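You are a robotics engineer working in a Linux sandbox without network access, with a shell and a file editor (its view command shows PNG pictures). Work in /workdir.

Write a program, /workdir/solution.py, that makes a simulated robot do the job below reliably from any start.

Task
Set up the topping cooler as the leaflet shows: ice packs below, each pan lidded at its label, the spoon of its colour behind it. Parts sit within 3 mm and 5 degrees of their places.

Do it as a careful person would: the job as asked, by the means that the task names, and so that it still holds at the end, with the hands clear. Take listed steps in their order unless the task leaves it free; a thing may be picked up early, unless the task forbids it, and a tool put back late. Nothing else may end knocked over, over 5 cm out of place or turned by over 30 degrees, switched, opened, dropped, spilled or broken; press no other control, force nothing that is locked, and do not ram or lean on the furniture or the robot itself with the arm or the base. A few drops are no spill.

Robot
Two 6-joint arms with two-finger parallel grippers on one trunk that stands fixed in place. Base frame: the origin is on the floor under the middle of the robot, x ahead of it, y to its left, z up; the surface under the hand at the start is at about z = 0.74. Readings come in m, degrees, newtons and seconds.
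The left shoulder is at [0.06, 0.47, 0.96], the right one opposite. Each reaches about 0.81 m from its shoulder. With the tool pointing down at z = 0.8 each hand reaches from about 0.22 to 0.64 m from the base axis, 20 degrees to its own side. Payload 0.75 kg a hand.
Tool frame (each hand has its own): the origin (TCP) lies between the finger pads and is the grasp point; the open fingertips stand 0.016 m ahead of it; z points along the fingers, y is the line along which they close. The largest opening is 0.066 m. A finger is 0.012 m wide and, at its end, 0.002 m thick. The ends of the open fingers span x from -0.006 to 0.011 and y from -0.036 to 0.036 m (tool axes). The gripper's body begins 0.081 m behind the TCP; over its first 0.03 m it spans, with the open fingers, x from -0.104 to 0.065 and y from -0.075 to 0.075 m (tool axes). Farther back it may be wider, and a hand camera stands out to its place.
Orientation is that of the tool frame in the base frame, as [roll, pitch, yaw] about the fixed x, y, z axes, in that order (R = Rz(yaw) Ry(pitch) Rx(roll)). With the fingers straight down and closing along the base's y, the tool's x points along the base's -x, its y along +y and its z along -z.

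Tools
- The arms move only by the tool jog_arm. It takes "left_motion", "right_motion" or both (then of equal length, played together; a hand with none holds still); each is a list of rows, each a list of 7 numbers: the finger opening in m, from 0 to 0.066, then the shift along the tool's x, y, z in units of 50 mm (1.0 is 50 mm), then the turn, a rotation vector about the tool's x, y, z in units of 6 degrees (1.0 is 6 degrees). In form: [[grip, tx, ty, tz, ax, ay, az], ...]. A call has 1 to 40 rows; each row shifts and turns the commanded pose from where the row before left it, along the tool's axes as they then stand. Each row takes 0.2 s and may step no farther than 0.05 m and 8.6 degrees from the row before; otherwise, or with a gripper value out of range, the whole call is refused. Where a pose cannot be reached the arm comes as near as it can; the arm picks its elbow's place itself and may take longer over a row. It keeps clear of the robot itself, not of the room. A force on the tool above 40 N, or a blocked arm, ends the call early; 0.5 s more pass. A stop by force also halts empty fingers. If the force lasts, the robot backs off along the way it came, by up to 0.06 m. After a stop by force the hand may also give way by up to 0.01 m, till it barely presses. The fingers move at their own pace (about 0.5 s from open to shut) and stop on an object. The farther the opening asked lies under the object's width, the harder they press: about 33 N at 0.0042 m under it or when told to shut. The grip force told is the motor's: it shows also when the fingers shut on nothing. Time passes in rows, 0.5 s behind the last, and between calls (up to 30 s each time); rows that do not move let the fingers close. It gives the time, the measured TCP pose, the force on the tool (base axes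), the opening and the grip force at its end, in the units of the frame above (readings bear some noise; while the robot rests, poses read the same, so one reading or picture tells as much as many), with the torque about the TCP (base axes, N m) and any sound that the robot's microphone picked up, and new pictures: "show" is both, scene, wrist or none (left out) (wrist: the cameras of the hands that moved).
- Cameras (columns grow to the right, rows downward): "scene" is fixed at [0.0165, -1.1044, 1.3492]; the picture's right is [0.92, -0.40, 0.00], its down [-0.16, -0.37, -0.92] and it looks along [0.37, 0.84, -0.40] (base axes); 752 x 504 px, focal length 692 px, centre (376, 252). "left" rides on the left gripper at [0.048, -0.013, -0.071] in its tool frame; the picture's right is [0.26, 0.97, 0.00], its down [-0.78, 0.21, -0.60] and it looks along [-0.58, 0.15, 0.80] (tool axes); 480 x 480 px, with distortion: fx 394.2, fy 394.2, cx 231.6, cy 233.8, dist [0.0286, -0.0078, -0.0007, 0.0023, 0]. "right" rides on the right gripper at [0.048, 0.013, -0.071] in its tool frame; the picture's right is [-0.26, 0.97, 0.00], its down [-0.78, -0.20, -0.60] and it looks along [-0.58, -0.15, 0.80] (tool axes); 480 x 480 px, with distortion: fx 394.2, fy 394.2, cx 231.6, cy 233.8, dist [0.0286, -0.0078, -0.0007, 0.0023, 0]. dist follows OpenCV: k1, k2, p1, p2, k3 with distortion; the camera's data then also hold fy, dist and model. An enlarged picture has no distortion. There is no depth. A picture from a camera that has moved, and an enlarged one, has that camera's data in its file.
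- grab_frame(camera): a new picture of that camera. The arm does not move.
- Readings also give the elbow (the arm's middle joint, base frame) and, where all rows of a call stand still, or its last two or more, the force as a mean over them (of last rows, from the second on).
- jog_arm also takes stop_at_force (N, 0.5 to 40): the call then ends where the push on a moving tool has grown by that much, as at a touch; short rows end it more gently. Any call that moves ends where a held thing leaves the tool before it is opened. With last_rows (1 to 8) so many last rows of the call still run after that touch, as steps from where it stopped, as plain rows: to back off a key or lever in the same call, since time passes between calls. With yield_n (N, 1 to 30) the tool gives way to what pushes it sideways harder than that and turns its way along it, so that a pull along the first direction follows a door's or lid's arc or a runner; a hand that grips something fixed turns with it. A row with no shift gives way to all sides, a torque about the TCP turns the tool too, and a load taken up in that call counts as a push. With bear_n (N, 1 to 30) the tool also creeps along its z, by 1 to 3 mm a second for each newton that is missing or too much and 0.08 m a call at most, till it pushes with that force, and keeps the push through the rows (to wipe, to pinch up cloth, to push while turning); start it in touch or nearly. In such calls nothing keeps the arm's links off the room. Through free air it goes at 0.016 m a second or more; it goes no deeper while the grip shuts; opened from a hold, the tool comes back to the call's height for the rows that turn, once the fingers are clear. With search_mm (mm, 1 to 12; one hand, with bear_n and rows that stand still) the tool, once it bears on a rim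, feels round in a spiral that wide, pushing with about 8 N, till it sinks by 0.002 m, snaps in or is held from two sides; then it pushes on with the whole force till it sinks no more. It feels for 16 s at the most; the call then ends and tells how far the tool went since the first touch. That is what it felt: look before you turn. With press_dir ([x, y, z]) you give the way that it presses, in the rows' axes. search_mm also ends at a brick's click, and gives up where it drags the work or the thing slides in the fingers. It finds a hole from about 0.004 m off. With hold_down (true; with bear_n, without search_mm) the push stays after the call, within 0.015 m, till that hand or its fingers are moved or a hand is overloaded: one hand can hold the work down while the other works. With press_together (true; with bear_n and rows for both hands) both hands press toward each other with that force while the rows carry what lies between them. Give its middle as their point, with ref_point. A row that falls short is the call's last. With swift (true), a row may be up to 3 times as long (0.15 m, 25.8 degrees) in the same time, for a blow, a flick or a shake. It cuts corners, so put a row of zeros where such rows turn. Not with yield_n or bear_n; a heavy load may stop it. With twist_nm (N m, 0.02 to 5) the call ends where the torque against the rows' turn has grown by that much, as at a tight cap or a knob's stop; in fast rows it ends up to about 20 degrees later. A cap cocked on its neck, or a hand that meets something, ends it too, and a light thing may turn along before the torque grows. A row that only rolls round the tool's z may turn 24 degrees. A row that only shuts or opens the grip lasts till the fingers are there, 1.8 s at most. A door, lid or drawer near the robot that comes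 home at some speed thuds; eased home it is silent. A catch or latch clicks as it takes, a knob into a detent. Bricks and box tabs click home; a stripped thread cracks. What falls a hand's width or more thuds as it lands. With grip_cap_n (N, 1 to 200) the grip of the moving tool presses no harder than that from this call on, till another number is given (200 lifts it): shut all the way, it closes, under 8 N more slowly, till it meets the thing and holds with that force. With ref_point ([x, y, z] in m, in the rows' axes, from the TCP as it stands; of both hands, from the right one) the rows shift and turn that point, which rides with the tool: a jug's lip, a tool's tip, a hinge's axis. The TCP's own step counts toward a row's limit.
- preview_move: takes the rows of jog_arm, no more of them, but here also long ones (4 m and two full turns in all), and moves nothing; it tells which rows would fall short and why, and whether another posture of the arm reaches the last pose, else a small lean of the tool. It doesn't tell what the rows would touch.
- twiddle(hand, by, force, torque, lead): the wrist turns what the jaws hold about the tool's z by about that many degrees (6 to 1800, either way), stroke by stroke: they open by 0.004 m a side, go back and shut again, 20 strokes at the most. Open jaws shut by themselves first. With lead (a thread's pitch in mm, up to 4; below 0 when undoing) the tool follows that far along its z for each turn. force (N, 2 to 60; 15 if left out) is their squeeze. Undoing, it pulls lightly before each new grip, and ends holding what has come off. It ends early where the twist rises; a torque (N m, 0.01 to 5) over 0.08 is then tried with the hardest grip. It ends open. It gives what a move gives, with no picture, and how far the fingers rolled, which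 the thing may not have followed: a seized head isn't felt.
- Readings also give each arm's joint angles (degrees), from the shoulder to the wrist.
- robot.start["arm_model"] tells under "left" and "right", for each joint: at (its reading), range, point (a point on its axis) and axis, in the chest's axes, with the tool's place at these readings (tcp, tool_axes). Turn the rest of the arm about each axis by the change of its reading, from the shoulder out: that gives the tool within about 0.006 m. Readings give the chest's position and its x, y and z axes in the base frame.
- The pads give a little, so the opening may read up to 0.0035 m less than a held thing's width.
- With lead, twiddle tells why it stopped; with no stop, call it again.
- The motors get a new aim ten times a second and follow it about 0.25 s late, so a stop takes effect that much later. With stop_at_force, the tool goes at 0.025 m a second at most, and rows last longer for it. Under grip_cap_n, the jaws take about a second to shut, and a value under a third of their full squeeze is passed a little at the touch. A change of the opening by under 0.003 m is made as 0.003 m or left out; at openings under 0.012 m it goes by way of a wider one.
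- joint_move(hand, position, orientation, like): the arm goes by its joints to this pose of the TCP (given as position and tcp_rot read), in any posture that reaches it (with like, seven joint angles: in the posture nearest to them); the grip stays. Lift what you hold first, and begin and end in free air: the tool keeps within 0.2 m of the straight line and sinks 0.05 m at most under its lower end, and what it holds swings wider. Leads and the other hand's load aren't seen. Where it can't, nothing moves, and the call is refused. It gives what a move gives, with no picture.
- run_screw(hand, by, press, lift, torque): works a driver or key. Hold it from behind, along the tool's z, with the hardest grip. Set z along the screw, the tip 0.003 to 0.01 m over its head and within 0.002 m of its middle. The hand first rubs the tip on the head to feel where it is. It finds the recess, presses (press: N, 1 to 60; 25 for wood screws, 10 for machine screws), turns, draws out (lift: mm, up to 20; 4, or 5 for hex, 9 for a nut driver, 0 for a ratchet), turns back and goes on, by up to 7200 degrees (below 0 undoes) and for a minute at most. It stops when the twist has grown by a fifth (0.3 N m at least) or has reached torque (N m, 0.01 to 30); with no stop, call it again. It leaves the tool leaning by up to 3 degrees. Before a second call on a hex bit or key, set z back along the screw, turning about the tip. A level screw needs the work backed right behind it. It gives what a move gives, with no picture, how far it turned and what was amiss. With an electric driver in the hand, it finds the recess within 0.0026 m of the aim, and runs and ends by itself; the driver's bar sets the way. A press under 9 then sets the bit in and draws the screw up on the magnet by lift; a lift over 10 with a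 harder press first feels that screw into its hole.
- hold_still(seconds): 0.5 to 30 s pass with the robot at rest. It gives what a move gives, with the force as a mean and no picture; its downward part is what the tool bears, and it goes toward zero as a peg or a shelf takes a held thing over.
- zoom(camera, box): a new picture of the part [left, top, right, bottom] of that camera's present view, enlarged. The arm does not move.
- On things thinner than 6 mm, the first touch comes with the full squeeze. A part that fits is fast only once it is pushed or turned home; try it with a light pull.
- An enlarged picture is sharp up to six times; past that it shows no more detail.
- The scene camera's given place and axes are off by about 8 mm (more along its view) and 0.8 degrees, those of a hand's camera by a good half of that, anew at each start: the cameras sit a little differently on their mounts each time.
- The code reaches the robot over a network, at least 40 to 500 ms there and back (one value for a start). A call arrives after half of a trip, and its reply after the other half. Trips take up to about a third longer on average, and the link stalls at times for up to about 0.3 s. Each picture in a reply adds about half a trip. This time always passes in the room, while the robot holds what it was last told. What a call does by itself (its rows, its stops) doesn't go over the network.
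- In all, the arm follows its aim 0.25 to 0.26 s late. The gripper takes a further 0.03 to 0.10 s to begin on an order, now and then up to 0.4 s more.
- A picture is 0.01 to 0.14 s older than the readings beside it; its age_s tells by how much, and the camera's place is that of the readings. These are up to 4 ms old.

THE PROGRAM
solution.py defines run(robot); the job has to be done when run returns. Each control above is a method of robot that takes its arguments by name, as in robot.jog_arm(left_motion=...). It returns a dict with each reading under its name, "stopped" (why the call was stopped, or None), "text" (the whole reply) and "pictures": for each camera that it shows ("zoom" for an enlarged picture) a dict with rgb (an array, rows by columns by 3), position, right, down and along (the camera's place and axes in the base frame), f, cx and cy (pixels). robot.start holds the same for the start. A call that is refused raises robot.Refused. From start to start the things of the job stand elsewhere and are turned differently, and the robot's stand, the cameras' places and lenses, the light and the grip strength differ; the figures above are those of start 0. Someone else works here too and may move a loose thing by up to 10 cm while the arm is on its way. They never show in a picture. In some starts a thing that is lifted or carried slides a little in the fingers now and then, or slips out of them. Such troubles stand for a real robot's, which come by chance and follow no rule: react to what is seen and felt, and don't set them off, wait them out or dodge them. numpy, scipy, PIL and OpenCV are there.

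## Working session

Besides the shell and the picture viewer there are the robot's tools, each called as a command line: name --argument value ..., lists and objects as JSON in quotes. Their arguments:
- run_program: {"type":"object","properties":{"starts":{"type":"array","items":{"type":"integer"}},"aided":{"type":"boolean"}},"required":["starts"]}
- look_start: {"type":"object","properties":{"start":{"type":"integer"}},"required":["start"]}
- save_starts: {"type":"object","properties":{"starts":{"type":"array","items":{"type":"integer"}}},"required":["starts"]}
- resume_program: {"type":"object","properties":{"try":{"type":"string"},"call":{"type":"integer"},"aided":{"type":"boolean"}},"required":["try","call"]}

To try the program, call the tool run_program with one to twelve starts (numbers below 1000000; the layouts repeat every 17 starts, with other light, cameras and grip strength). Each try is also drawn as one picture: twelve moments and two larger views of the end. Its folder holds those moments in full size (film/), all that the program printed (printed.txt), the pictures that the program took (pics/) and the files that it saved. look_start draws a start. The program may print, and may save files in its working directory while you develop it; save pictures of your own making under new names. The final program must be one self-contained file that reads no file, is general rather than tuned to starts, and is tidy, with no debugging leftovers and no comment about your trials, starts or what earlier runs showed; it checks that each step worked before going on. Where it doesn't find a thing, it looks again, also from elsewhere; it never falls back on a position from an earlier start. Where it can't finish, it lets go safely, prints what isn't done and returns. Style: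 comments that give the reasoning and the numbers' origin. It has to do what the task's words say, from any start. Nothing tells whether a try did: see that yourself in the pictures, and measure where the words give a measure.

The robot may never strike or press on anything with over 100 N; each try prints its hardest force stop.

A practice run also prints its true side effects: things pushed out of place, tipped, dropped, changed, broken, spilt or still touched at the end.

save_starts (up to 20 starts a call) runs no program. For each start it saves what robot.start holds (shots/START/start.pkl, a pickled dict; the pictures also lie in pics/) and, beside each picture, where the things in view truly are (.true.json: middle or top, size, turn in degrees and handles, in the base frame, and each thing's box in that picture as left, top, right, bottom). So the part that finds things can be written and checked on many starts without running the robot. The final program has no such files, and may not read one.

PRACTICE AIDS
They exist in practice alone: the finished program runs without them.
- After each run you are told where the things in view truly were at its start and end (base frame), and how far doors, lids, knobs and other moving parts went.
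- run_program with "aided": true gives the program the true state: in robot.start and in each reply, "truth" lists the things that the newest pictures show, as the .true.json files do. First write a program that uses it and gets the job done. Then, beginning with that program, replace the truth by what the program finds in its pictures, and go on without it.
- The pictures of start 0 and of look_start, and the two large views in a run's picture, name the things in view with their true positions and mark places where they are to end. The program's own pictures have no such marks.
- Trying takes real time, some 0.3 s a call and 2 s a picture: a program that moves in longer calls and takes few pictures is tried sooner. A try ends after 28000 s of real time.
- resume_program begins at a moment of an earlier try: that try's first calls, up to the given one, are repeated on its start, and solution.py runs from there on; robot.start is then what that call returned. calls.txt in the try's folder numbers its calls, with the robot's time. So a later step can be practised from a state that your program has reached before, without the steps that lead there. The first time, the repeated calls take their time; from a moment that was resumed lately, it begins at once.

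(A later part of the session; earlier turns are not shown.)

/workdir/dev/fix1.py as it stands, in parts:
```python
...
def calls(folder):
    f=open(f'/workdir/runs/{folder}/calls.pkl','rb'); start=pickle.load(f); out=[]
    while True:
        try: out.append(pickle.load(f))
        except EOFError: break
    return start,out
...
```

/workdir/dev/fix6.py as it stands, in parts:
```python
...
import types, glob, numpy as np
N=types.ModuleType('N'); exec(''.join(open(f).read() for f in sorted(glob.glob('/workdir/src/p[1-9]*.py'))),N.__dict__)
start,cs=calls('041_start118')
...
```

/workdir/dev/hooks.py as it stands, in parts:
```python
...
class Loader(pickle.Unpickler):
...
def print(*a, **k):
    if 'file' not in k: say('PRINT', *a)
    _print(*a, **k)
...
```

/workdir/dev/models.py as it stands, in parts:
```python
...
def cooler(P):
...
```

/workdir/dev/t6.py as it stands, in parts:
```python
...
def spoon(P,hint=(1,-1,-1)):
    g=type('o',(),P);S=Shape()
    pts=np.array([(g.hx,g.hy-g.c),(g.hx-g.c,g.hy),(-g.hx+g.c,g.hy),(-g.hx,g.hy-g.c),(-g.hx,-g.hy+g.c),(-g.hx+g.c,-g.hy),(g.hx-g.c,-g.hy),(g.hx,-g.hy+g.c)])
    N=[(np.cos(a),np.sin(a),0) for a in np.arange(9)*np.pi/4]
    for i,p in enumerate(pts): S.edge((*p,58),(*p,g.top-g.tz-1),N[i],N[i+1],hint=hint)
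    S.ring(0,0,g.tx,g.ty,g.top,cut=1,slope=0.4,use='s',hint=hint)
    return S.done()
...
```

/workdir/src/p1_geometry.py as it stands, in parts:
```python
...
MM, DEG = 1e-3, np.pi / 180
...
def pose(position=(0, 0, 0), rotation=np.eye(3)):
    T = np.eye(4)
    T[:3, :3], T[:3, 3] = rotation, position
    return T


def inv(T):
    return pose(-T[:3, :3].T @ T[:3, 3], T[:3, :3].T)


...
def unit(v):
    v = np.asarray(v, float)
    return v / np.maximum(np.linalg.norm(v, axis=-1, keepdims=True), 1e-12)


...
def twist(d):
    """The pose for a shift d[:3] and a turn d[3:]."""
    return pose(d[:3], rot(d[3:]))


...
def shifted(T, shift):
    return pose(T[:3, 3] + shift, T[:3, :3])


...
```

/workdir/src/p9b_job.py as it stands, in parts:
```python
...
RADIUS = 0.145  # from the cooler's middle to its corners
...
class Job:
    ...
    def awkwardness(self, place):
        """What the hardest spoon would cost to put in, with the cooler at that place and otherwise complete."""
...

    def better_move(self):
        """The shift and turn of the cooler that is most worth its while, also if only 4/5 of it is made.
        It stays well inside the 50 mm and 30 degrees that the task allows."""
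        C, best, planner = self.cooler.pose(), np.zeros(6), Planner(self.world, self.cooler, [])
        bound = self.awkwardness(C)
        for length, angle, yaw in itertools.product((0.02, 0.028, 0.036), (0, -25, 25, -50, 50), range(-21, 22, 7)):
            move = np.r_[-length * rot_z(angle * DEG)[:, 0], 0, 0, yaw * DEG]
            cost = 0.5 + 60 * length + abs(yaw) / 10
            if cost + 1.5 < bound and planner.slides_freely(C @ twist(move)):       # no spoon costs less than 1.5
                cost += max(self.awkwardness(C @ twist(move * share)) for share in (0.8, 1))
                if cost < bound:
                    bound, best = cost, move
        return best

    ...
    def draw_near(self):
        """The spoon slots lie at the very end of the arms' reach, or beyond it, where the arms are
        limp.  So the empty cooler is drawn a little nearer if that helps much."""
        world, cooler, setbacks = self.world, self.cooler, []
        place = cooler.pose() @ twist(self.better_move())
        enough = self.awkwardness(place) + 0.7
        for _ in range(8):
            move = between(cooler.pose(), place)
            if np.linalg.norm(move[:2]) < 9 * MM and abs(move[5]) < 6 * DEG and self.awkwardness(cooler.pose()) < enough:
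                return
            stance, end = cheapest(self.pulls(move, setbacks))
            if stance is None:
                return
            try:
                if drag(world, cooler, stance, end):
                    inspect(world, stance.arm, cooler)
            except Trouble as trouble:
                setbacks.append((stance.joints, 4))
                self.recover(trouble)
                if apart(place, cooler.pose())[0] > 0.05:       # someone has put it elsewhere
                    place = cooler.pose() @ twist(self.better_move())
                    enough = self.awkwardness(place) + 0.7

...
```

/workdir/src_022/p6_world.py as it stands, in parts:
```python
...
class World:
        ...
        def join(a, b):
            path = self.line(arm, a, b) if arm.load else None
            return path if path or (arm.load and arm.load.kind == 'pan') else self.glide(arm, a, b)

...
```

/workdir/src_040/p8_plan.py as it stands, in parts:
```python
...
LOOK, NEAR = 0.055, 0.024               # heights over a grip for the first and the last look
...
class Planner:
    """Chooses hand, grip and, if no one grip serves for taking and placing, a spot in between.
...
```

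View /workdir/runs/042_start103/film.png

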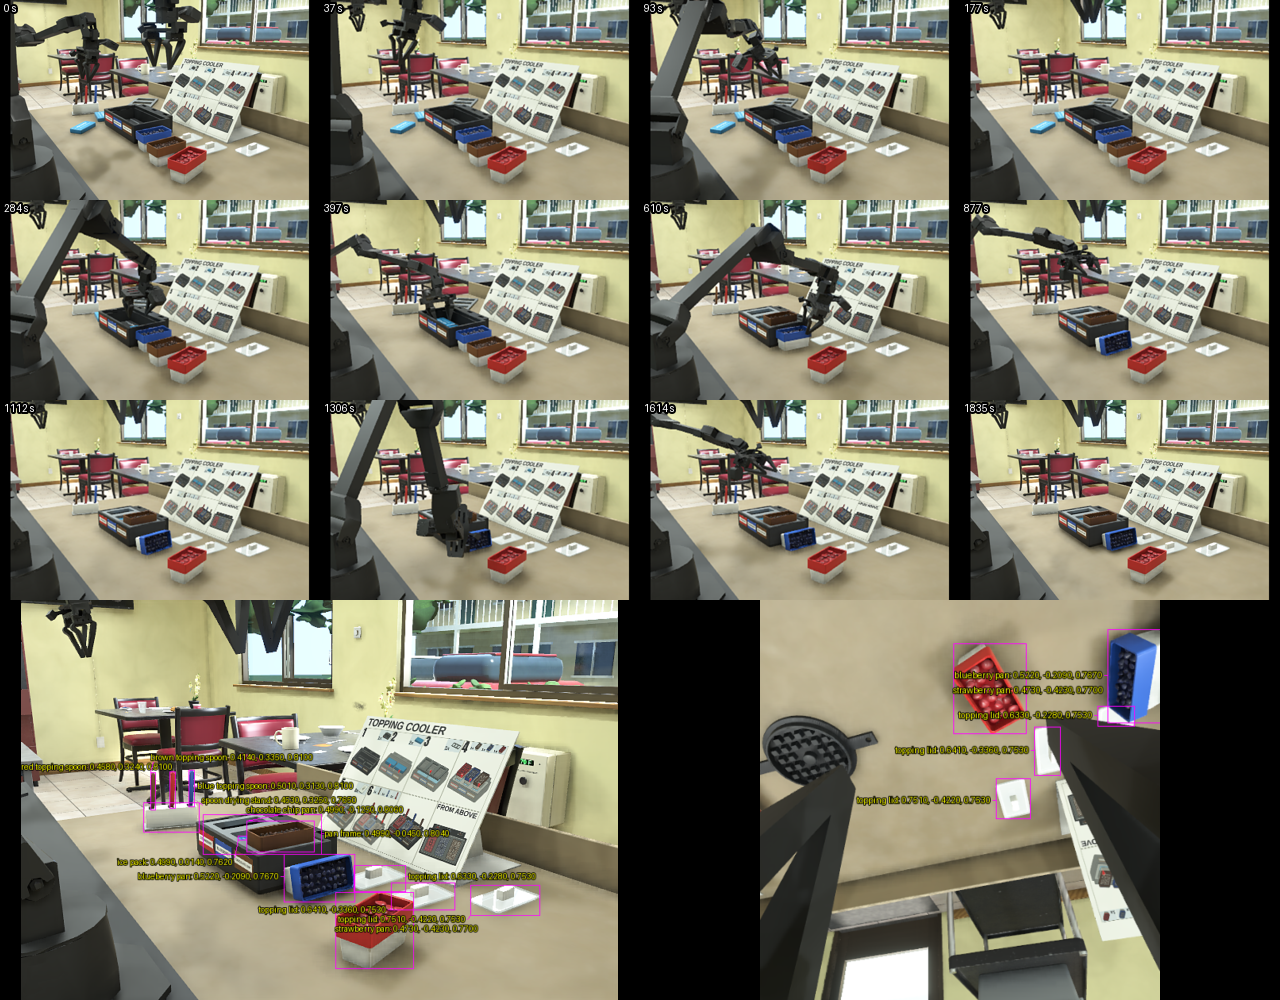

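```bash
cd /workdir && cat src/p8_plan.py; grep -n "LEG drag 297" runs/042_start103/log.txt
```

```text
# ---------------------------------------------------------------------------- planning

# tool: its pose in the thing's frame; width: of what it grips; opening: to come and go with.
Grip = namedtuple('Grip', 'tool width opening cost')
# A way to have the fingers on a thing that is at a pose.
Stance = namedtuple('Stance', 'cost arm grip thing joints')
# A part's way in one hand: to its seat (final), or to a spot on the counter.
Leg = namedtuple('Leg', 'cost take give final')
TIPS = np.array([2.25, 0, 16]) * MM     # the point between the fingertips, in tool axes
SLACK = 8 * MM                          # how much the fingers open to let go
LOOK, NEAR = 0.055, 0.024               # heights over a grip for the first and the last look
TOPPLING = pose((-65 * MM, 0, 0), rot_y(17 * DEG))      # a spoon with its weight 20 mm behind its tip
ON_END = pose(np.array([-29, 0, 47.5]) * MM, rot_y(79 * DEG))       # a pan on the edges of collar and bottom
# Other ways to let go on a spot, and their cost, as no one grip turns a fallen part upright.  A spoon
# that is held from behind is stood on its tip and left to fall on its back, or else is first laid
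# where it can be taken better.  A pan that has fallen over is first stood on its end.
DETOURS = {'spoon': [(TOPPLING, 10), (LYING @ HALF_TURN, 25)], 'pan': [(ON_END, 25), (ON_END @ HALF_TURN, 25)]}


def make_grips(x, y, z, heading, width, opening, cost=0.0, steepest=60, deeper=0):
    """Grips with the fingertips' lowest corner at (x, y, z) mm, in all tilts and from both ends."""
    grips = []
    for turn, tilt in itertools.product((0, 180), range(-steepest, steepest + 1, 10)):
        R = lean((heading + turn) * DEG, tilt * DEG)
        tip = np.array([x, y, z + 5 * abs(np.sin(tilt * DEG))]) + deeper * R[:, 2]      # the tips are 10 mm wide
        grips.append(Grip(pose(tip * MM - R @ TIPS, R), width * MM, opening * MM, cost))
    return grips


def askew(grip):
    """(tool pose, cost) turned or rolled about the fingertips.  A last resort, as the part then has
    to square up with the closing pads, which it does the less readily the wider it is."""
    tip, level = apply(grip.tool, TIPS), np.cross(grip.tool[:3, 1], UP)
    for roll, yaw in itertools.product((0, 8, -8), (0, 12, -12, 24, -24)):
        turn = pose(tip + UP * abs(roll) * DEG * grip.opening / 2, rot_z(yaw * DEG) @ rot(level * roll * DEG))
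        yield turn @ pose(-tip) @ grip.tool, (abs(roll) / 3 + (yaw / 8) ** 2) * grip.width / 0.014


# Grips cost more the farther they are from a part's middle, as it may then turn in the fingers.
GRIPS = {
    # By the front wall or a side wall, with the tips 3 mm over the ledge inside it.
    'cooler': [g for y in range(-90, 91, 30) for g in make_grips(WELL - 72, y, LEDGE + 3, 90, 9, 28)]
              + [g for x in (-40, 0, 40) for y in (-127, 127) for g in make_grips(WELL + x, y, LEDGE + 3, 0, 9, 28)],
    # The tips stay 3 mm over the cooler's ribs.
    'ice pack': [g for x in range(-36, 37, 12) for g in make_grips(x, 0, 9, 0, 54, 66, (x / 20) ** 2)],
    # By a cross bar; a rail serves only to fetch a frame that lies far away.
    'frame': [g for x in (-39.5, 39.5) for y in (-36, -24, -12, 0, 12, 24, 36)
              for g in make_grips(x, y, 3.5, 90, 28.2, 42, (y / 24) ** 2)]
             + [g for y in (-58.2, 58.2) for g in make_grips(0, y, 3.5, 0, 13.6, 30, 4)],
    # By the collar, with the tips 8 mm over the frame.
    'pan': [g for x in (-14, 0, 14) for g in make_grips(x, 0, 42, 0, 58, 66, (x / 14) ** 2)],
    # By the knob's sides or ends.
    'lid': [g for x in (-6, 0, 6) for g in make_grips(x, 0, 13.5, 0, 14, 34, (x / 12) ** 2)]
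           + make_grips(0, 0, 13.5, 90, 32, 50, 1.5),
    # By the handle's end, the tips ending just past its axis so that it can also be laid on the counter.
    # With the camera right over it, too little of it shows.
    'spoon': [g._replace(cost=g.cost + 4 * max(1 - abs(apply(g.tool, (0.048, 0, -0.071))[0]) / 0.04, 0))
              for z in (114, 102) for g in make_grips(0, 0, z, 0, 13.4, 36, (114 - z) / 12, 70, 1.5)],
}
LYING_GRIPS = {
    # A spoon on either face: anywhere across its handle, with the tips 2 mm over the counter.
    'spoon': [g._replace(tool=face @ inv(LYING) @ g.tool) for face in (np.eye(4), HALF_TURN) for x in (-5, 20, 50)
              for g in make_grips(x, 0, 2, 0, 12.8, 28, 4, 50)],
    # A pan on either side: across its rim and its bottom.  Face down: by its tub.
    'pan': [g._replace(tool=pose(UP * 30 * MM, rot((side * np.pi / 2, 0, 0))) @ g.tool) for side in (-1, 1)
            for g in make_grips(0, 0, 11, 0, 60, 66, 4)]
           + [g._replace(tool=FACE_DOWN @ g.tool) for g in make_grips(0, 0, -30, 0, 48, 66, 4)],
}
# Too far from the middle to lift a part by, but good for dragging it.
END_GRIPS = {
    'ice pack': [g for x in (-45, 45) for g in make_grips(x, 0, 6, 0, 54, 66)],
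    'frame': [g for x in (-95, -70, 70, 95) for y in (-58.2, 58.2) for g in make_grips(x, y, 3.5, 0, 13.6, 28)]
             + [g for x in (-112.2, 112.2) for y in (-42, -30, 30, 42) for g in make_grips(x, y, 3.5, 90, 15.6, 30)],
    'pan': [g for x in (-44, -28, 28, 44) for g in make_grips(x, 0, 42, 0, 58, 66)],
    'lid': [g for x in (-44, 44) for g in make_grips(x, 0, 2.5, 0, 58, 66)],
}
# Heights of a part over its seat, mm: for a look, just over its guides, and for letting go.  The
# height is kept to 2 mm only, and a part that touches its seat can no longer be lined up.
ENTRY = {'ice pack': (66, 10, 2), 'frame': (34, 17, 2), 'pan': (52, 37, 2), 'lid': (26, 9, 3), 'spoon': (74, 60, 1.2)}


def releases(kind, seat):
    """(pose, cost) at which a part may be let go so that it ends on its seat, cheapest first.

    Far seats are out of reach unless the hand is higher, or leans farther toward the robot, than
    a square grip allows.  So an ice pack may be set down on one edge or corner, and a spoon may be
    turned a little in its slot and left to slide the last of the way.
    """
    found = [(seat, 0), (seat @ HALF_TURN, 0)]
    if kind == 'spoon':
        found = [(shifted(seat @ pose(rotation=rot_z(yaw * DEG) @ rot_y(2 * DEG)), UP * high * MM), high / 2 + abs(yaw))
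                 for high in (0, 5, 10) for yaw in (0, 3, -3, 6, -6)]
    if kind == 'ice pack':
        found = []
        for roll, pitch in itertools.product((0, 4, -4, 8, -8), (0, 5, -5, 10, -10, 15, -15)):
            corner = pose(np.array([np.sign(pitch) * 48.5, -np.sign(roll) * 23, 4]) * MM)   # inside its rounding
            T = seat @ corner @ pose(rotation=rot((roll * DEG, 0, 0)) @ rot_y(pitch * DEG)) @ inv(corner)
            found += [(T @ turn, abs(roll) / 2 + abs(pitch) / 3) for turn in (np.eye(4), HALF_TURN)]
    return sorted(found, key=lambda f: f[1])


def strain(arm, q):
    """What speaks against a posture: a stretched arm is limp, a straight wrist unsteady, a joint
    near its end leaves no room to correct, and a camera that looks level sees little."""
    read = (q - arm.offset.value) / DEG
    spare = np.minimum(read - arm.LOW / DEG, arm.HIGH / DEG - read)
    T = arm.fk(q)
    return (max(55 - read[2], 0) ** 2 / 250 + max(30 - abs(read[4]), 0) ** 2 / 200
            + (np.maximum(12 - spare[3:], 0) ** 2).sum() / 100 + 3 * (1 + T[2, 2])
            + 2 * (1 + (T @ arm.mount.value)[2, 2]) + 0.5 * (q[4] < 0))


class Planner:
    """Chooses hand, grip and, if no one grip serves for taking and placing, a spot in between.

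    setbacks are (posture, cost) of earlier tries with this part, which are not repeated lightly.
    """

    def __init__(self, world, thing, setbacks):
        self.world, self.thing, self.setbacks = world, thing, setbacks
        self.obstacles = world.obstacles([thing])
        self.rest = LYING if thing.kind == 'spoon' else np.eye(4)
        self.grips = self.either_hand(GRIPS[thing.kind])

    def either_hand(self, grips):
        return list(itertools.product(self.world.arms.values(), grips))

    def stances(self, T, grips, rise, extra=0.0, ways=lambda grip: [(grip.tool, 0)]):
        """The reachable stances at a pose of the thing, cheapest first; clearance is not yet checked."""
        found = []
        for arm, grip in grips:
            for tool, cost in ways(grip):
                tool = T @ tool
                if tool[2, 2] > -0.3 or np.linalg.norm(arm.wrist(tool)) > 0.6:
                    continue
                for bend in (1, -1):
                    q = arm.reach(tool, bend)
                    above = None if q is None else arm.reach(shifted(tool, UP * rise), bend)
                    if above is not None and np.abs(above - q).max() < 60 * DEG:
                        shunned = sum(c for p, c in self.setbacks if np.abs(p - q).max() < 8 * DEG)
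                        effort = (strain(arm, q) + strain(arm, above)) / 2
                        found.append(Stance(extra + cost + shunned + effort, arm, grip, T, q))
        return sorted(found, key=lambda s: s.cost + s.grip.cost)

    def cleared(self, stance, taking):
        """The stance with the cost of narrow gaps added, or None if the hand would touch something."""
        grip = stance.grip
        points, margin = stance.arm.body(stance.joints, grip.opening if taking else min(grip.width + SLACK, OPEN))
        gap = self.world.distances(points, self.obstacles, 0.015)
        if grip is stance.arm.grip:
            gap += 2 * MM       # the margins were for the errors of taking, which are known by now
        else:                   # the open fingers are close to the thing itself by design
            gap = np.minimum(gap, self.world.distances(points, [(self.thing.shape, inv(stance.thing))]) + 1.5 * MM)
        gap -= margin
        tips, rest = gap[margin < 0.2 * MM].min(), gap[margin >= 0.2 * MM].min()
        if min(tips, rest) < 0.4 * MM:
            return None
        return stance._replace(cost=stance.cost + (max(2.5 * MM - tips, 0) + max(4 * MM - rest, 0)) / (2 * MM))

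    def best(self, stances, taking, count=200):
        return list(itertools.islice(filter(None, (self.cleared(s, taking) for s in stances)), count))

    def holds(self, grips, count=200):
        """The stances with these grips on the thing where it is; askew only if none is square."""
        T = self.thing.pose()
        return (self.best(self.stances(T, grips, LOOK), True, count)
                or self.best(self.stances(T, grips, LOOK, ways=askew), True, count))

    def takes(self, count=200):
        """The stances to begin with: for a held part the present one, with the grip as it truly is."""
        T = self.thing.pose()
        if self.thing.in_hand():
            arm = self.thing.holder
            arm.grip = arm.grip._replace(tool=inv(self.thing.estimate.value), cost=0)
            return [Stance(0, arm, arm.grip, T, arm.true_joints())]
        more = LYING_GRIPS.get(self.thing.kind, []) if T[2, 2] < 0.7 else []
        return self.holds(self.grips + self.either_hand(more), count)

    def slides_freely(self, end):
        """Is there 5 mm of room round the thing, or as much as it has now, on its way to that pose?"""
        T = self.thing.pose()
        gaps = [self.world.distances(apply(T @ twist(between(T, end) * share), self.thing.shape.skin),
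                                     self.obstacles, floor=False).min() for share in (0, 1 / 3, 2 / 3, 1)]
        return min(gaps) > min(5 * MM, gaps[0] - MM)

    def keeps_hold(self, stance, end):
        """Can the hand go along with the thing to that pose, and rise there?"""
        tool = inv(stance.thing) @ stance.arm.fk(stance.joints)
        ends = self.stances(end, [(stance.arm, stance.grip)], LOOK, ways=lambda _: [(tool, 0)])
        return any(self.world.line(stance.arm, stance.joints, s.joints) for s in self.best(ends, True))

    def fetches(self):
        """(cost, stance, pose at the end) for dragging a part to where it can be taken."""
        stances = self.holds(self.either_hand(END_GRIPS.get(self.thing.kind, [])), 6)
        for length, angle in itertools.product((0.05, 0.09), range(0, 360, 30)):
            end = shifted(self.thing.pose(), length * rot_z(angle * DEG)[:, 0])
            stance = next((s for s in stances if self.keeps_hold(s, end)), None)
            if stance and end[0, 3] > 0.28 and self.slides_freely(end):
                # If it cannot be taken there either, the nearer to the shoulder the better.
                then = [s.cost for s in self.best(self.stances(end, self.grips, LOOK), True, 1)]
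                far = 50 * np.linalg.norm(end[:3, 3] - stance.arm.shoulder)
                yield stance.cost + 20 * length + min(then, default=far), stance, end

    def gives(self, targets, grips):
        """The stances at the (pose, cost) targets; dear targets count only if the cheap ones will not do."""
        found = []
        for T, cost in targets:
            if cost < min([s.cost + s.grip.cost for s in found], default=np.inf):
                found += self.best(self.stances(T, grips, ENTRY[self.thing.kind][0] * MM, cost), False)
        return found

    def pair(self, takes, gives, final):
        """The cheapest leg with one hand and grip.  A pan must stay level on it, and no part
        should swing about as the wrist bends over."""
        legs = [Leg(a.cost + b.cost + a.grip.cost + np.abs(a.joints - b.joints).max() / 4
                    + 4 * (a.joints[4] * b.joints[4] < 0), a, b, final)
                for a in takes for b in gives if a.arm is b.arm and a.grip is b.grip]
        for leg in sorted(legs, key=lambda leg: leg.cost):
            if self.thing.kind != 'pan' or self.world.line(leg.take.arm, leg.take.joints, leg.give.joints):
                return leg
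        return None

    def spots(self):
        """Free spots on the counter in front of the robot, with 20 mm all round."""
        for y, x in itertools.product((0, 0.06, -0.06, 0.12, -0.12, 0.2, -0.2, 0.3, -0.3, 0.4), (0.3, 0.35, 0.4, 0.46)):
            for yaw in range(0, 360, 30):
                spot = on_table(x, y, yaw * DEG)
                points = apply(spot @ self.rest, self.thing.shape.skin)
                # The counter's near edge is at x = 0.15 to 0.2.
                if points[:, 0].min() > 0.23 and self.world.distances(points, self.obstacles, floor=False).min() > 0.02:
                    yield spot

    def at_spot(self, T, known, taking):
        """The best stances at a spot with the hands and grips of the known ones."""
        grips = list({(s.arm.name, id(s.grip)): (s.arm, s.grip) for s in known}.values())
        return self.best(self.stances(T, grips, LOOK), taking, 4)

    @staticmethod
    def varied(stances, rest):
        """The best few for each hand, of those whose grip also suits the thing at that rest on the counter."""
        def steep(s):
            return (rest @ s.grip.tool)[2, 2]

        ranked = sorted([s for s in stances if steep(s) < -0.3], key=lambda s: s.cost + s.grip.cost + 3 * steep(s))
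        return [s for name in ('left', 'right') for s in [s for s in ranked if s.arm.name == name][:10]]

    def plan(self, targets, patience):
        """The next leg: to one of the targets or, if that saves more than 'patience', by way of a spot.
        None if no hand can take the part as it lies."""
        takes, gives = self.takes(), self.gives(targets, self.grips)
        if not takes:
            return None
        if targets and not gives:
            raise Trouble(f'no hand gets to the place of the {self.thing.name}')
        own = self.gives(targets, [(takes[0].arm, takes[0].grip)]) if self.thing.in_hand() else gives
        best = self.pair(takes, own, True)
        bound = best.cost - patience if best else np.inf
        gives = self.varied(gives, self.rest)
        for drop, extra in [(self.rest, 0)] + DETOURS.get(self.thing.kind, []):
            firsts = self.varied(takes, drop)
            first_least, second_least = (min([s.cost + s.grip.cost for s in group], default=50) for group in (firsts, gives))
            for spot in self.spots():
                if bound < first_least + extra + second_least + 2.5:    # no two legs can be much cheaper
                    break
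                first = self.pair(firsts, self.at_spot(spot @ drop, firsts, False), False)
                if first and first.cost + extra + second_least < bound:
                    # If no second leg exists, a spot near the middle at least brings the part within reach.
                    second = self.pair(self.at_spot(spot @ self.rest, gives, True), gives, True)
                    cost = first.cost + extra + (second.cost if second else 50 + 50 * abs(spot[1, 3]))
                    if cost < bound:
                        bound, best = cost, first
        if best is None:
            raise Trouble(f'there is no place to set down the {self.thing.name}')
        return best


342:LEG drag 297 blue pan [ 0.505 -0.203  0.741] [ 0.462 -0.228  0.741] -1 right c=51.1 tilt=21F q=[21 61 40 20 87 42] {'name': 'topping cooler', 'centre': [0.513, -0.047, 0.776], 'size': [0.262, 0.18, 0.072], 'yaw': -90.0, 'tilt': 0, 'foot_top_z': [0.74, 0.812]}
```

```bash
cd /workdir && awk '/LEG drag 297/,/^FIND 318/' runs/042_start103/log.txt | cut -c1-230; grep -n "^def grips\|^Grip\|^def releases\|^ENTRY" src/*.py; sed -n '/^Grip/,$p' src/p2_shapes.py
```

```text
LEG drag 297 blue pan [ 0.505 -0.203  0.741] [ 0.462 -0.228  0.741] -1 right c=51.1 tilt=21F q=[21 61 40 20 87 42] {'name': 'topping cooler', 'centre': [0.513, -0.047, 0.776], 'size': [0.262, 0.18, 0.072], 'yaw': -90.0, 'tilt': 0,
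      move 299 right 19 [21. 58. 36. 20. 94. 44.] [-0.1 -0.2  0.9 -0.3 -0.3  0.1]
   picture 300 right
    see blue pan True r78:0.84 [ 0.3  1.2  0.4 -0.  -0.  -0.1]
      settle 302 [16.8  2.4  1.3] [ 0.1  0.  -0.2  0.2  0.1  0.1]
   picture 303 right
    see blue pan True r84:0.84 [-0.3 -0.1 -0.2  0.   0.   0. ]
      settle 303 [1.1] [ 0.1  0.  -0.2  0.2  0.1  0.1]
      settle 306 [6.9 2.4 2.  1.3] [ 0.2 -0.  -0.1  0.2 -0.   0.1]
      settle 310 [6.1 2.8 3.  3.1 3.2] [ 0.1  0.6 -0.1 -0.1 -0.1  0.3]
   picture 311 right
    see blue pan True r80:0.82 [ 0.7  2.3  0.3 -0.   0.   0.6]
      settle 314 [2.8 3.4 3.6 3.6] [ 0.4  0.8  0.3 -0.2 -0.4  0.3]
PRINT the blue pan was missed by the fingers; trying again
FIND 318 blue pan [ 0.506 -0.199  0.741]
src/p8_plan.py:4:Grip = namedtuple('Grip', 'tool width opening cost')
src/p8_plan.py:79:ENTRY = {'ice pack': (66, 10, 2), 'frame': (34, 17, 2), 'pan': (52, 37, 2), 'lid': (26, 9, 3), 'spoon': (74, 60, 1.2)}
src/p8_plan.py:82:def releases(kind, seat):
```

```bash
cd /workdir && python3 - <<'EOF'
import sys; sys.path.insert(0,'dev')
from fix1 import *
import cv2
start,cs=calls('042_start103')
for n,(kind,kw,rep) in enumerate(cs,1):
    if 303<=n<=321 and 'right_position' in rep:
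        print(n,kind,rep['right_position'],rep['right_tcp_rot'],rep['right_gripper_width'],rep['right_contact_force'],len(kw.get('right_motion',[])),[l for l in rep.get('text','').split('\n') if 'sound' in l.lower()])
ims=[cv2.imread(f'runs/042_start103/ov/{n:04d}.jpg') for n in (300,303,311)]
cv2.imwrite('dev/m1.png',np.hstack([i for i in ims if i is not None]))
EOF
ls runs/042_start103/ov | sed -n '/029[0-9]/,/032[5-9]/p' | tr '\n' ' '; grep -n "def finger_point" -A14 src/p2_shapes.py src/p5_arm.py | head -30
```

```text
304 jog_arm [0.552, -0.2215, 0.8189] [173.5, -21.3, 157.2] 0.066 [-3.4, -1.9, 6.5] 3 []
305 jog_arm [0.551, -0.2227, 0.8127] [174.1, -21.6, 157.1] 0.066 [-3.5, -1.5, 2.1] 2 []
306 jog_arm [0.5499, -0.2224, 0.8157] [174.3, -21.6, 157.4] 0.066 [1.4, 0.5, -2.6] 2 []
307 jog_arm [0.5507, -0.2206, 0.8087] [173.5, -21.4, 157.7] 0.066 [-0.9, -1.0, 6.2] 3 []
308 jog_arm [0.5511, -0.2201, 0.8085] [173.4, -21.3, 157.7] 0.066 [-1.4, -0.5, 4.8] 2 []
309 jog_arm [0.5513, -0.2199, 0.8083] [173.3, -21.4, 157.7] 0.066 [0.9, 0.3, 8.0] 2 []
310 jog_arm [0.5517, -0.22, 0.8083] [173.2, -21.3, 157.7] 0.066 [-5.2, -0.7, 8.4] 2 []
312 jog_arm [0.5534, -0.2199, 0.8079] [173.2, -21.1, 157.8] 0.066 [-10.5, -4.9, 7.8] 2 []
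313 jog_arm [0.5536, -0.22, 0.808] [173.2, -21.0, 157.9] 0.066 [-6.2, -4.5, 11.4] 2 []
314 jog_arm [0.5536, -0.22, 0.808] [173.2, -21.0, 157.8] 0.066 [-4.6, -3.9, 12.0] 2 []
315 jog_arm [0.5661, -0.2423, 0.8117] [173.5, -19.7, 155.8] 0.0 [5.1, -7.6, 15.7] 2 []
316 jog_arm [0.5552, -0.2318, 0.7966] [174.6, -21.0, 156.6] 0.066 [2.1, -3.0, 3.2] 2 []
317 jog_arm [0.554, -0.2299, 0.816] [174.8, -20.6, 156.7] 0.0656 [7.6, 2.0, -3.0] 4 []
318 jog_arm [0.5527, -0.229, 0.8352] [175.5, -20.6, 156.6] 0.0656 [-1.2, -0.8, -2.5] 4 []
319 jog_arm [0.2938, -0.4473, 1.1431] [-178.5, 6.3, 178.6] 0.0656 [2.6, 1.1, 2.3] 26 []
320 jog_arm [0.2936, -0.4475, 1.1429] [-178.5, 6.3, 178.6] 0.0656 [2.4, 0.7, 2.3] 0 []
0290.jpg 0296.jpg 0297.jpg 0300.jpg 0303.jpg 0311.jpg 0321.jpg 0323.jpg 0325.jpg src/p2_shapes.py:197:def finger_point(side, opening, depth, across, outer):
src/p2_shapes.py-198-    """A point (mm, tool axes) on a long edge of a finger, depth mm behind its tip.
src/p2_shapes.py-199-
src/p2_shapes.py-200-    The tips stand 16 mm ahead of the TCP.  The tapers are those of the fingers' outlines in the
src/p2_shapes.py-201-    hand cameras.
src/p2_shapes.py-202-    """
src/p2_shapes.py-203-    width = 4.9 + depth * (0.228 if outer else 0.337)
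src/p2_shapes.py-204-    thickness = 2.55 + 0.365 * min(depth, 52) if outer else 0.089 * depth
src/p2_shapes.py-205-    return np.array([2.25 + across * width, side * (opening / MM / 2 + 0.17 + thickness), 16 - depth])
src/p2_shapes.py-206-
src/p2_shapes.py-207-
src/p2_shapes.py-208-def draw_fingers(opening):
src/p2_shapes.py-209-    """The three edges of each finger that make its outline in its own hand's camera."""
src/p2_shapes.py-210-    s = Shape()
src/p2_shapes.py-211-    for side in (-1, 1):
```

View /workdir/dev/m1.png

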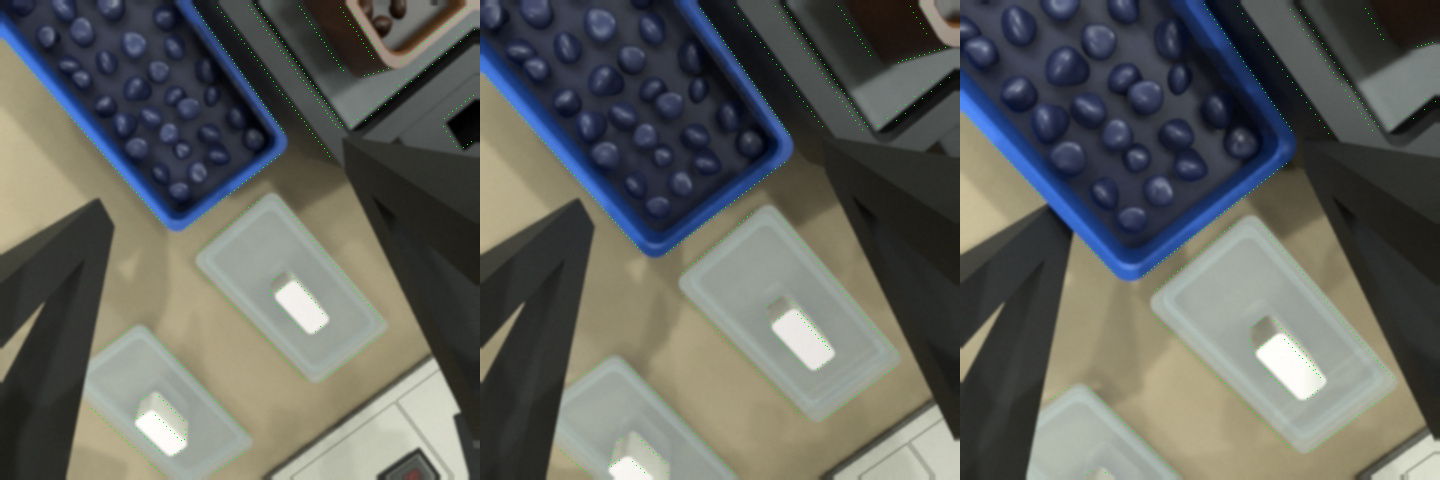

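```bash
cd /workdir && cat dev/moves.py | head -70; sed -n 1,60p dev/base.py; for d in runs/0[34]*/log.txt; do grep -H "^LEG drag .* cooler" $d | head -1 | cut -c1-130; done | sed 's/runs\///; s/\/log.txt:LEG drag//' | head -40
```

```text
"""jumps of things that are not near a hand; usage: moves.py run [run...]"""
import sys,glob,pickle,numpy as np
from scipy.optimize import linear_sum_assignment
N={'ice pack':2,'topping lid':3}
def load(d):
    f=open(d+'/calls.pkl','rb');st=pickle.load(f);cs=[]
    if isinstance(st,tuple): return st
    while True:
        try:
            c=pickle.load(f)
            if c[2]: c[2]['pictures']={}
            cs.append(c)
        except Exception: break
    return st,cs
for run in sys.argv[1:]:
  for d in sorted(glob.glob(f'/workdir/runs/{int(run):03d}_start*')):
    try: st,cs=load(d)
    except Exception as e: continue
    seen={};shut={};last=st;out=[]
    for n,(name,kw,r) in enumerate([(None,None,st)]+cs):
        if not r: continue
        if 'left_position' in r:
            last=r
        for a in ('left','right'):
            if name=='jog_arm' and a+'_motion' in kw and kw[a+'_motion'][0][0]<0.001: shut.setdefault(a,[]).append((n,np.array(last[a+'_position'])))
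        tr=r.get('truth') or []
        for nm in {t['name'] for t in tr}:
            ts=[t for t in tr if t['name']==nm];S=seen.setdefault(nm,[])
            C=np.array([[np.linalg.norm(np.subtract(t['centre'],s[0])) for s in S]+[0.02]*max(N.get(nm,1)-len(S),0) for t in ts])
            for i,k in zip(*linear_sum_assignment(C)):
                c=np.array(ts[i]['centre'])
                if k>=len(S): S.append((c,n));continue
                if C[i,k]>0.006 and not any(m>=S[k][1]-1 and min(np.linalg.norm(p-c),np.linalg.norm(p-S[k][0]))<0.13 for a in shut for m,p in shut[a]):
                    out.append(f"   {S[k][1]}->{n} {nm} {S[k][0]} {c} hands {last['left_position']} {last['right_position']}")
                S[k]=(c,n)
    print(d[14:],len(cs),'truth' if seen else 'no truth');print('\n'.join(out[:6])) if out else None
import numpy as np, pickle, time, json
from scipy.spatial.transform import Rotation as Rot
np.set_printoptions(precision=4,suppress=True,linewidth=160)
def pose(p,R):
    T=np.eye(4);T[:3,:3]=R;T[:3,3]=p;return T
def rpy(a): return Rot.from_euler('xyz',a,degrees=True).as_matrix()
def rv(v): return Rot.from_rotvec(v).as_matrix()
def logR(R): return Rot.from_matrix(R).as_rotvec()
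def inv(T): return pose(-T[:3,:3].T@T[:3,3],T[:3,:3].T)
def tool(yaw,tilt=0,side=0):
    "yaw: heading in which the fingers lean by tilt"
    return rpy([0,0,yaw])@rpy([0,-tilt,0])@rpy([side,0,0])@np.diag([-1.,1,-1])
def reading(r,h): return pose(r[h+'_position'],rpy(r[h+'_tcp_rot']))
class Dev:
    def __init__(s,robot):
        s.robot=robot; s.r=robot.start; s.cmd={h:reading(s.r,h) for h in('left','right')}; s.grip={'left':0.066,'right':0.066}; s.log=[]
    def note(s,tag,r):
        s.r=r
        d={k:v for k,v in r.items() if k not in('text',)}
        d['tag']=tag; d['cmd']={h:c.copy() for h,c in s.cmd.items()}
        s.log.append(d); return r
    def save(s): pickle.dump((s.robot.start,s.log),open('log.pkl','wb'))
    def rows(s,h,T,step=0.03,turn=6):
        A=s.cmd[h]; d=T[:3,3]-A[:3,3]; w=logR(A[:3,:3].T@T[:3,:3])
        n=int(max(1,np.ceil(np.linalg.norm(d)/step),np.ceil(np.degrees(np.linalg.norm(w))/turn)))
        out=[]
        for i in range(n):
            R=A[:3,:3]@rv(w*i/n)
            out.append([s.grip[h],*(R.T@d/n/0.05),*(np.degrees(w)/n/6)])
        return [[float(x) for x in r] for r in out]
    def go(s,h,T,tag='',step=0.03,turn=6,**kw):
        rows=s.rows(h,T,step,turn)
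        while rows:
            r=s.robot.jog_arm(**{h+'_motion':rows[:40]},**kw); rows=rows[40:]
        s.cmd[h]=T.copy()
        if r['stopped']: print('STOPPED',r['stopped'])
        return s.note(tag,r)
    def err(s,h,T):
        M=reading(s.r,h); return np.r_[(M[:3,3]-T[:3,3])*1e3,np.degrees(logR(M[:3,:3]@T[:3,:3].T))]
    def fingers(s,h,w,**kw):
        s.grip[h]=w
        return s.note('fingers',s.robot.jog_arm(**{h+'_motion':[[w,0,0,0,0,0,0]]},**kw))
    def pic(s,c,tag=''): return s.note(tag,s.robot.grab_frame(camera=c))
    def zoom(s,c,box,tag=''): return s.note(tag,s.robot.zoom(camera=c,box=[int(b) for b in box]))
SH={'left':np.array([0.06,0.47,0.96]),'right':np.array([0.06,-0.47,0.96])}
SG={'left':-1,'right':1}
def Rz(a): c,s=np.cos(a),np.sin(a); return np.array([[c,-s,0],[s,c,0],[0,0,1.]])
def Ry(a): c,s=np.cos(a),np.sin(a); return np.array([[c,0,s],[0,1.,0],[-s,0,c]])
UP=np.array([0.05955,0,0.3]);FORE=0.3;HAND=0.2
def fk(h,q):
    q=np.radians(q);s=SG[h]
    A=Rz(s*q[0]);F=A@Ry(q[1]+q[2]);W=SH[h]+A@Ry(q[1])@UP+F[:,2]*FORE
    R=F@Rz(s*q[3])@Ry(q[4])@Rz(s*q[5])
    return pose(W+R[:,2]*HAND,R)
def ik(h,T):
    s=SG[h];R=T[:3,:3];W=T[:3,3]-HAND*R[:,2]-SH[h]
    az=np.arctan2(W[1],W[0]);r=np.hypot(W[0],W[1]);d=np.linalg.norm(W);L=np.linalg.norm(UP)
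    if d>L+FORE-1e-4: return None
    e=np.arctan2(W[2],r);a=np.arccos((L*L+d*d-FORE**2)/(2*L*d));b=np.arccos((FORE**2+d*d-L*L)/(2*FORE*d))
    q1=np.arctan2(UP[2],UP[0])-(e+a);q12=np.pi/2-(e-b)
030_start26 265 frame [0.839 0.346 0.74 ] [0.839 0.396 0.74 ] 85 left c=4.3 tilt=50 q=[  1  66  50 -18  15  
031_start19 454 brown pan [ 0.402 -0.158  0.761] [ 0.468 -0.117  0.771] 123 right c=0.3 tilt=10F q=[ 50  22 
034_start20 50 cooler [0.598 0.064 0.742] [0.605 0.083 0.741] -4 left c=0.3 tilt=20F q=[-32  45  69  13  50 
034_start24 50 cooler [ 0.595 -0.022  0.741] [ 0.557 -0.023  0.741] 14 left c=0.3 tilt=20F q=[-42  49  62  1
034_start28 50 cooler [0.551 0.017 0.742] [0.538 0.032 0.742] -1 left c=0.3 tilt=10F q=[ -39   42   72   -9 
034_start34 50 cooler [0.547 0.078 0.742] [0.517 0.1   0.742] -12 right c=0.3 tilt=20F q=[  49   50   60  -1
035_start36 50 cooler [0.543 0.067 0.741] [0.53  0.052 0.741] 6 left c=0.3 tilt=10F q=[-41  45  68   8  74  
035_start38 50 ice pack [0.351 0.243 0.739] [0.307 0.218 0.739] -14 left c=0.3 tilt=10F q=[-38  27 117  -6  
035_start40 50 cooler [0.542 0.021 0.741] [0.524 0.042 0.741] 0 left c=0.3 tilt=10F q=[ -39   41   76   -9  
035_start42 50 cooler [0.547 0.073 0.742] [0.529 0.052 0.742] 0 right c=0.3 tilt=20F q=[ 43  50  59  17  58 
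035_start43 50 cooler [0.543 0.021 0.741] [0.525 0.042 0.741] 0 left c=0.3 tilt=10F q=[ -39   41   75   -9  
035_start46 50 ice pack [0.395 0.263 0.739] [0.395 0.313 0.739] -69 left c=0.3 tilt=10F q=[-31  30 111   8  
042_start103 50 cooler [ 0.544 -0.019  0.74 ] [ 0.511 -0.034  0.74 ] 2 right c=0.3 tilt=10F q=[ 43  50  59  
042_start124 68 cooler [0.555 0.108 0.741] [0.542 0.124 0.741] -8 left c=0.3 tilt=20F q=[ -42   51   58  -17
042_start125 50 cooler [0.541 0.02  0.741] [0.523 0.041 0.741] 0 left c=0.3 tilt=10F q=[ -39   41   76   -9 
```

```bash
cd /workdir && python3 - <<'EOF'
def sub(path, old, new):
    s=open(path).read(); assert s.count(old)==1,(path,old,s.count(old)); open(path,'w').write(s.replace(old,new))
p='src/p9b_job.py'
sub(p,'''    def better_move(self):
''','''    def crowding(self, place):
        """What the loose parts beside the cooler would cost to take, with it at that place and, as
        a pull is not exact, 5 mm closer to them.  A part that no hand gets at outweighs any spoon."""
        cost = 0
        for thing in self.seats:
            toward = (thing.pose() - self.cooler.pose())[:3, 3] * (1, 1, 0)
            if np.linalg.norm(toward) < 2 * RADIUS:
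                planner = Planner(self.world, thing, [])
                stances = planner.stances(thing.pose(), planner.grips, LOOK)
                for closer, most in ((0, 100), (5 * MM, 10)):
                    planner.obstacles = [(self.cooler.shape, inv(shifted(place, closer * unit(toward))))]
                    cost += min([most] + [s.cost + s.grip.cost for s in planner.best(stances, True, 5)])
        return cost

    def better_move(self):
''')
sub(p,'''        bound = self.awkwardness(C)
''','''        bound, crowded = self.awkwardness(C), self.crowding(C)
''')
sub(p,'''                if cost < bound:
                    bound, best = cost, move
        return best
''','''                if cost < bound:
                    cost += max(self.crowding(C @ twist(move)) - crowded, 0)
                if cost < bound:
                    bound, best = cost, move
        return best
''')
sub(p,'''            if np.linalg.norm(move[:2]) < 9 * MM and abs(move[5]) < 6 * DEG and self.awkwardness(cooler.pose()) < enough:
                return
''','''            if (np.linalg.norm(move[:2]) < 9 * MM and abs(move[5]) < 6 * DEG and self.awkwardness(cooler.pose()) < enough
                    and self.crowding(cooler.pose()) < self.crowding(place) + 10):
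                return
''')
sub('src/p8_plan.py','''    for roll, yaw in itertools.product((0, 8, -8), (0, 12, -12, 24, -24)):
''','''    # Where the fingers, 10 mm wide, cannot straddle the part, they would catch a corner and upset it.
    yaws = [yaw for yaw in (0, 12, -12, 24, -24)
            if grip.width + 10 * MM * abs(np.sin(yaw * DEG)) < grip.opening * np.cos(yaw * DEG)]
    for roll, yaw in itertools.product((0, 8, -8), yaws):
''')
EOF
cat > dev/crowd.py <<'EOF'
import sys, glob, os, time, types
os.chdir('/tmp')
src=''.join(open(f).read() for f in sorted(glob.glob('/workdir/src/p[1-9]*.py')))
exec(src+open('/workdir/dev/hooks.py').read())
def load(folder):
    f=sorted(glob.glob(f'/workdir/runs/{folder}/state/leg*.pkl'))[0]
    L=Loader(open(f,'rb')); L.robot=types.SimpleNamespace(); return L.load()
for folder in sys.argv[1:]:
    try: job=load(folder)
    except Exception as e: print(folder,'cannot load',repr(e)[:60]); continue
    C=job.cooler.pose(); t0=time.time(); new=job.better_move(); t1=time.time()
    real=Job.crowding; Job.crowding=lambda s,p:0; old=job.better_move(); t2=time.time(); Job.crowding=real
    def d(m): return f'{(m[[0,1,5]]/(MM,MM,DEG)).round().astype(int)} awk {job.awkwardness(C@twist(m)):.1f} crowd {job.crowding(C@twist(m))-job.crowding(C):+.1f}'
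    print(folder,'L',int(folder.split('start')[1])%17,f'awk0 {job.awkwardness(C):.1f} | old',d(old),'| new','same' if np.allclose(old,new) else d(new),f'({t1-t0:.0f}s vs {t2-t1:.0f}s)',flush=True)
EOF
(python3 dev/crowd.py 042_start103 042_start120 041_start103 042_start124 042_start125 042_start118 042_start117 034_start20 034_start24 034_start28 > dev/o1.txt 2>&1 &
python3 dev/crowd.py 034_start34 035_start36 035_start40 035_start42 035_start43 035_start38 035_start46 034_start27 034_start35 027_start17 027_start18 027_start19 027_start23 027_start25 027_start26 > dev/o2.txt 2>&1; wait); cat dev/o1.txt dev/o2.txt
```

```text
042_start103 L 1 awk0 6.0 | old [-33 -15   0] awk 1.9 crowd +106.5 | new [-20   0   0] awk 3.8 crowd +0.0 (23s vs 20s)
042_start120 L 1 awk0 5.1 | old [0 0 0] awk 5.1 crowd +0.0 | new same (16s vs 16s)
041_start103 L 1 awk0 5.1 | old [0 0 0] awk 5.1 crowd +0.0 | new same (15s vs 15s)
042_start124 L 5 awk0 5.0 | old [-13  15  -7] awk 1.9 crowd -1.6 | new same (17s vs 15s)
042_start125 L 6 awk0 5.1 | old [-18  21   0] awk 2.5 crowd +0.0 | new same (24s vs 24s)
042_start118 L 16 awk0 3.9 | old [0 0 0] awk 3.9 crowd +0.0 | new same (9s vs 9s)
042_start117 L 15 awk0 3.6 | old [0 0 0] awk 3.6 crowd +0.0 | new same (2s vs 2s)
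034_start20 L 3 awk0 39.4 | old [-33  15 -21] awk 3.5 crowd +0.0 | new same (38s vs 37s)
034_start24 L 7 awk0 39.2 | old [-36   0  14] awk 4.3 crowd -0.2 | new same (32s vs 29s)
034_start28 L 11 awk0 10.9 | old [-13  15   0] awk 3.8 crowd +0.0 | new same (27s vs 29s)
034_start34 L 0 awk0 38.1 | old [-13  15 -21] awk 1.9 crowd -1.7 | new same (32s vs 31s)
035_start36 L 2 awk0 10.7 | old [-13 -15   7] awk 3.6 crowd +0.4 | new same (20s vs 19s)
035_start40 L 6 awk0 5.0 | old [-18  21   0] awk 2.6 crowd +0.0 | new same (25s vs 23s)
035_start42 L 8 awk0 37.9 | old [-18 -21   0] awk 3.7 crowd +0.0 | new same (36s vs 35s)
035_start43 L 9 awk0 5.0 | old [-18  21   0] awk 2.7 crowd +4.4 | new [0 0 0] awk 5.0 crowd +0.0 (13s vs 13s)
035_start38 L 4 awk0 3.7 | old [0 0 0] awk 3.7 crowd +0.0 | new same (3s vs 2s)
035_start46 L 12 awk0 3.8 | old [0 0 0] awk 3.8 crowd +0.0 | new same (1s vs 1s)
034_start27 L 10 awk0 3.8 | old [0 0 0] awk 3.8 crowd +0.0 | new same (4s vs 4s)
034_start35 L 1 awk0 5.1 | old [0 0 0] awk 5.1 crowd +0.0 | new same (16s vs 14s)
027_start17 L 0 awk0 37.9 | old [-13  15 -21] awk 1.9 crowd -2.6 | new same (22s vs 21s)
027_start18 L 1 awk0 4.9 | old [0 0 0] awk 4.9 crowd +0.0 | new same (10s vs 10s)
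027_start19 L 2 awk0 10.7 | old [-13 -15   7] awk 3.6 crowd +0.4 | new same (13s vs 12s)
027_start23 L 6 awk0 5.0 | old [-18  21   0] awk 2.6 crowd +0.0 | new same (20s vs 20s)
027_start25 L 8 awk0 37.9 | old [-18 -21   0] awk 3.7 crowd +0.0 | new same (24s vs 21s)
027_start26 L 9 awk0 4.9 | old [0 0 0] awk 4.9 crowd +0.0 | new same (8s vs 8s)
```

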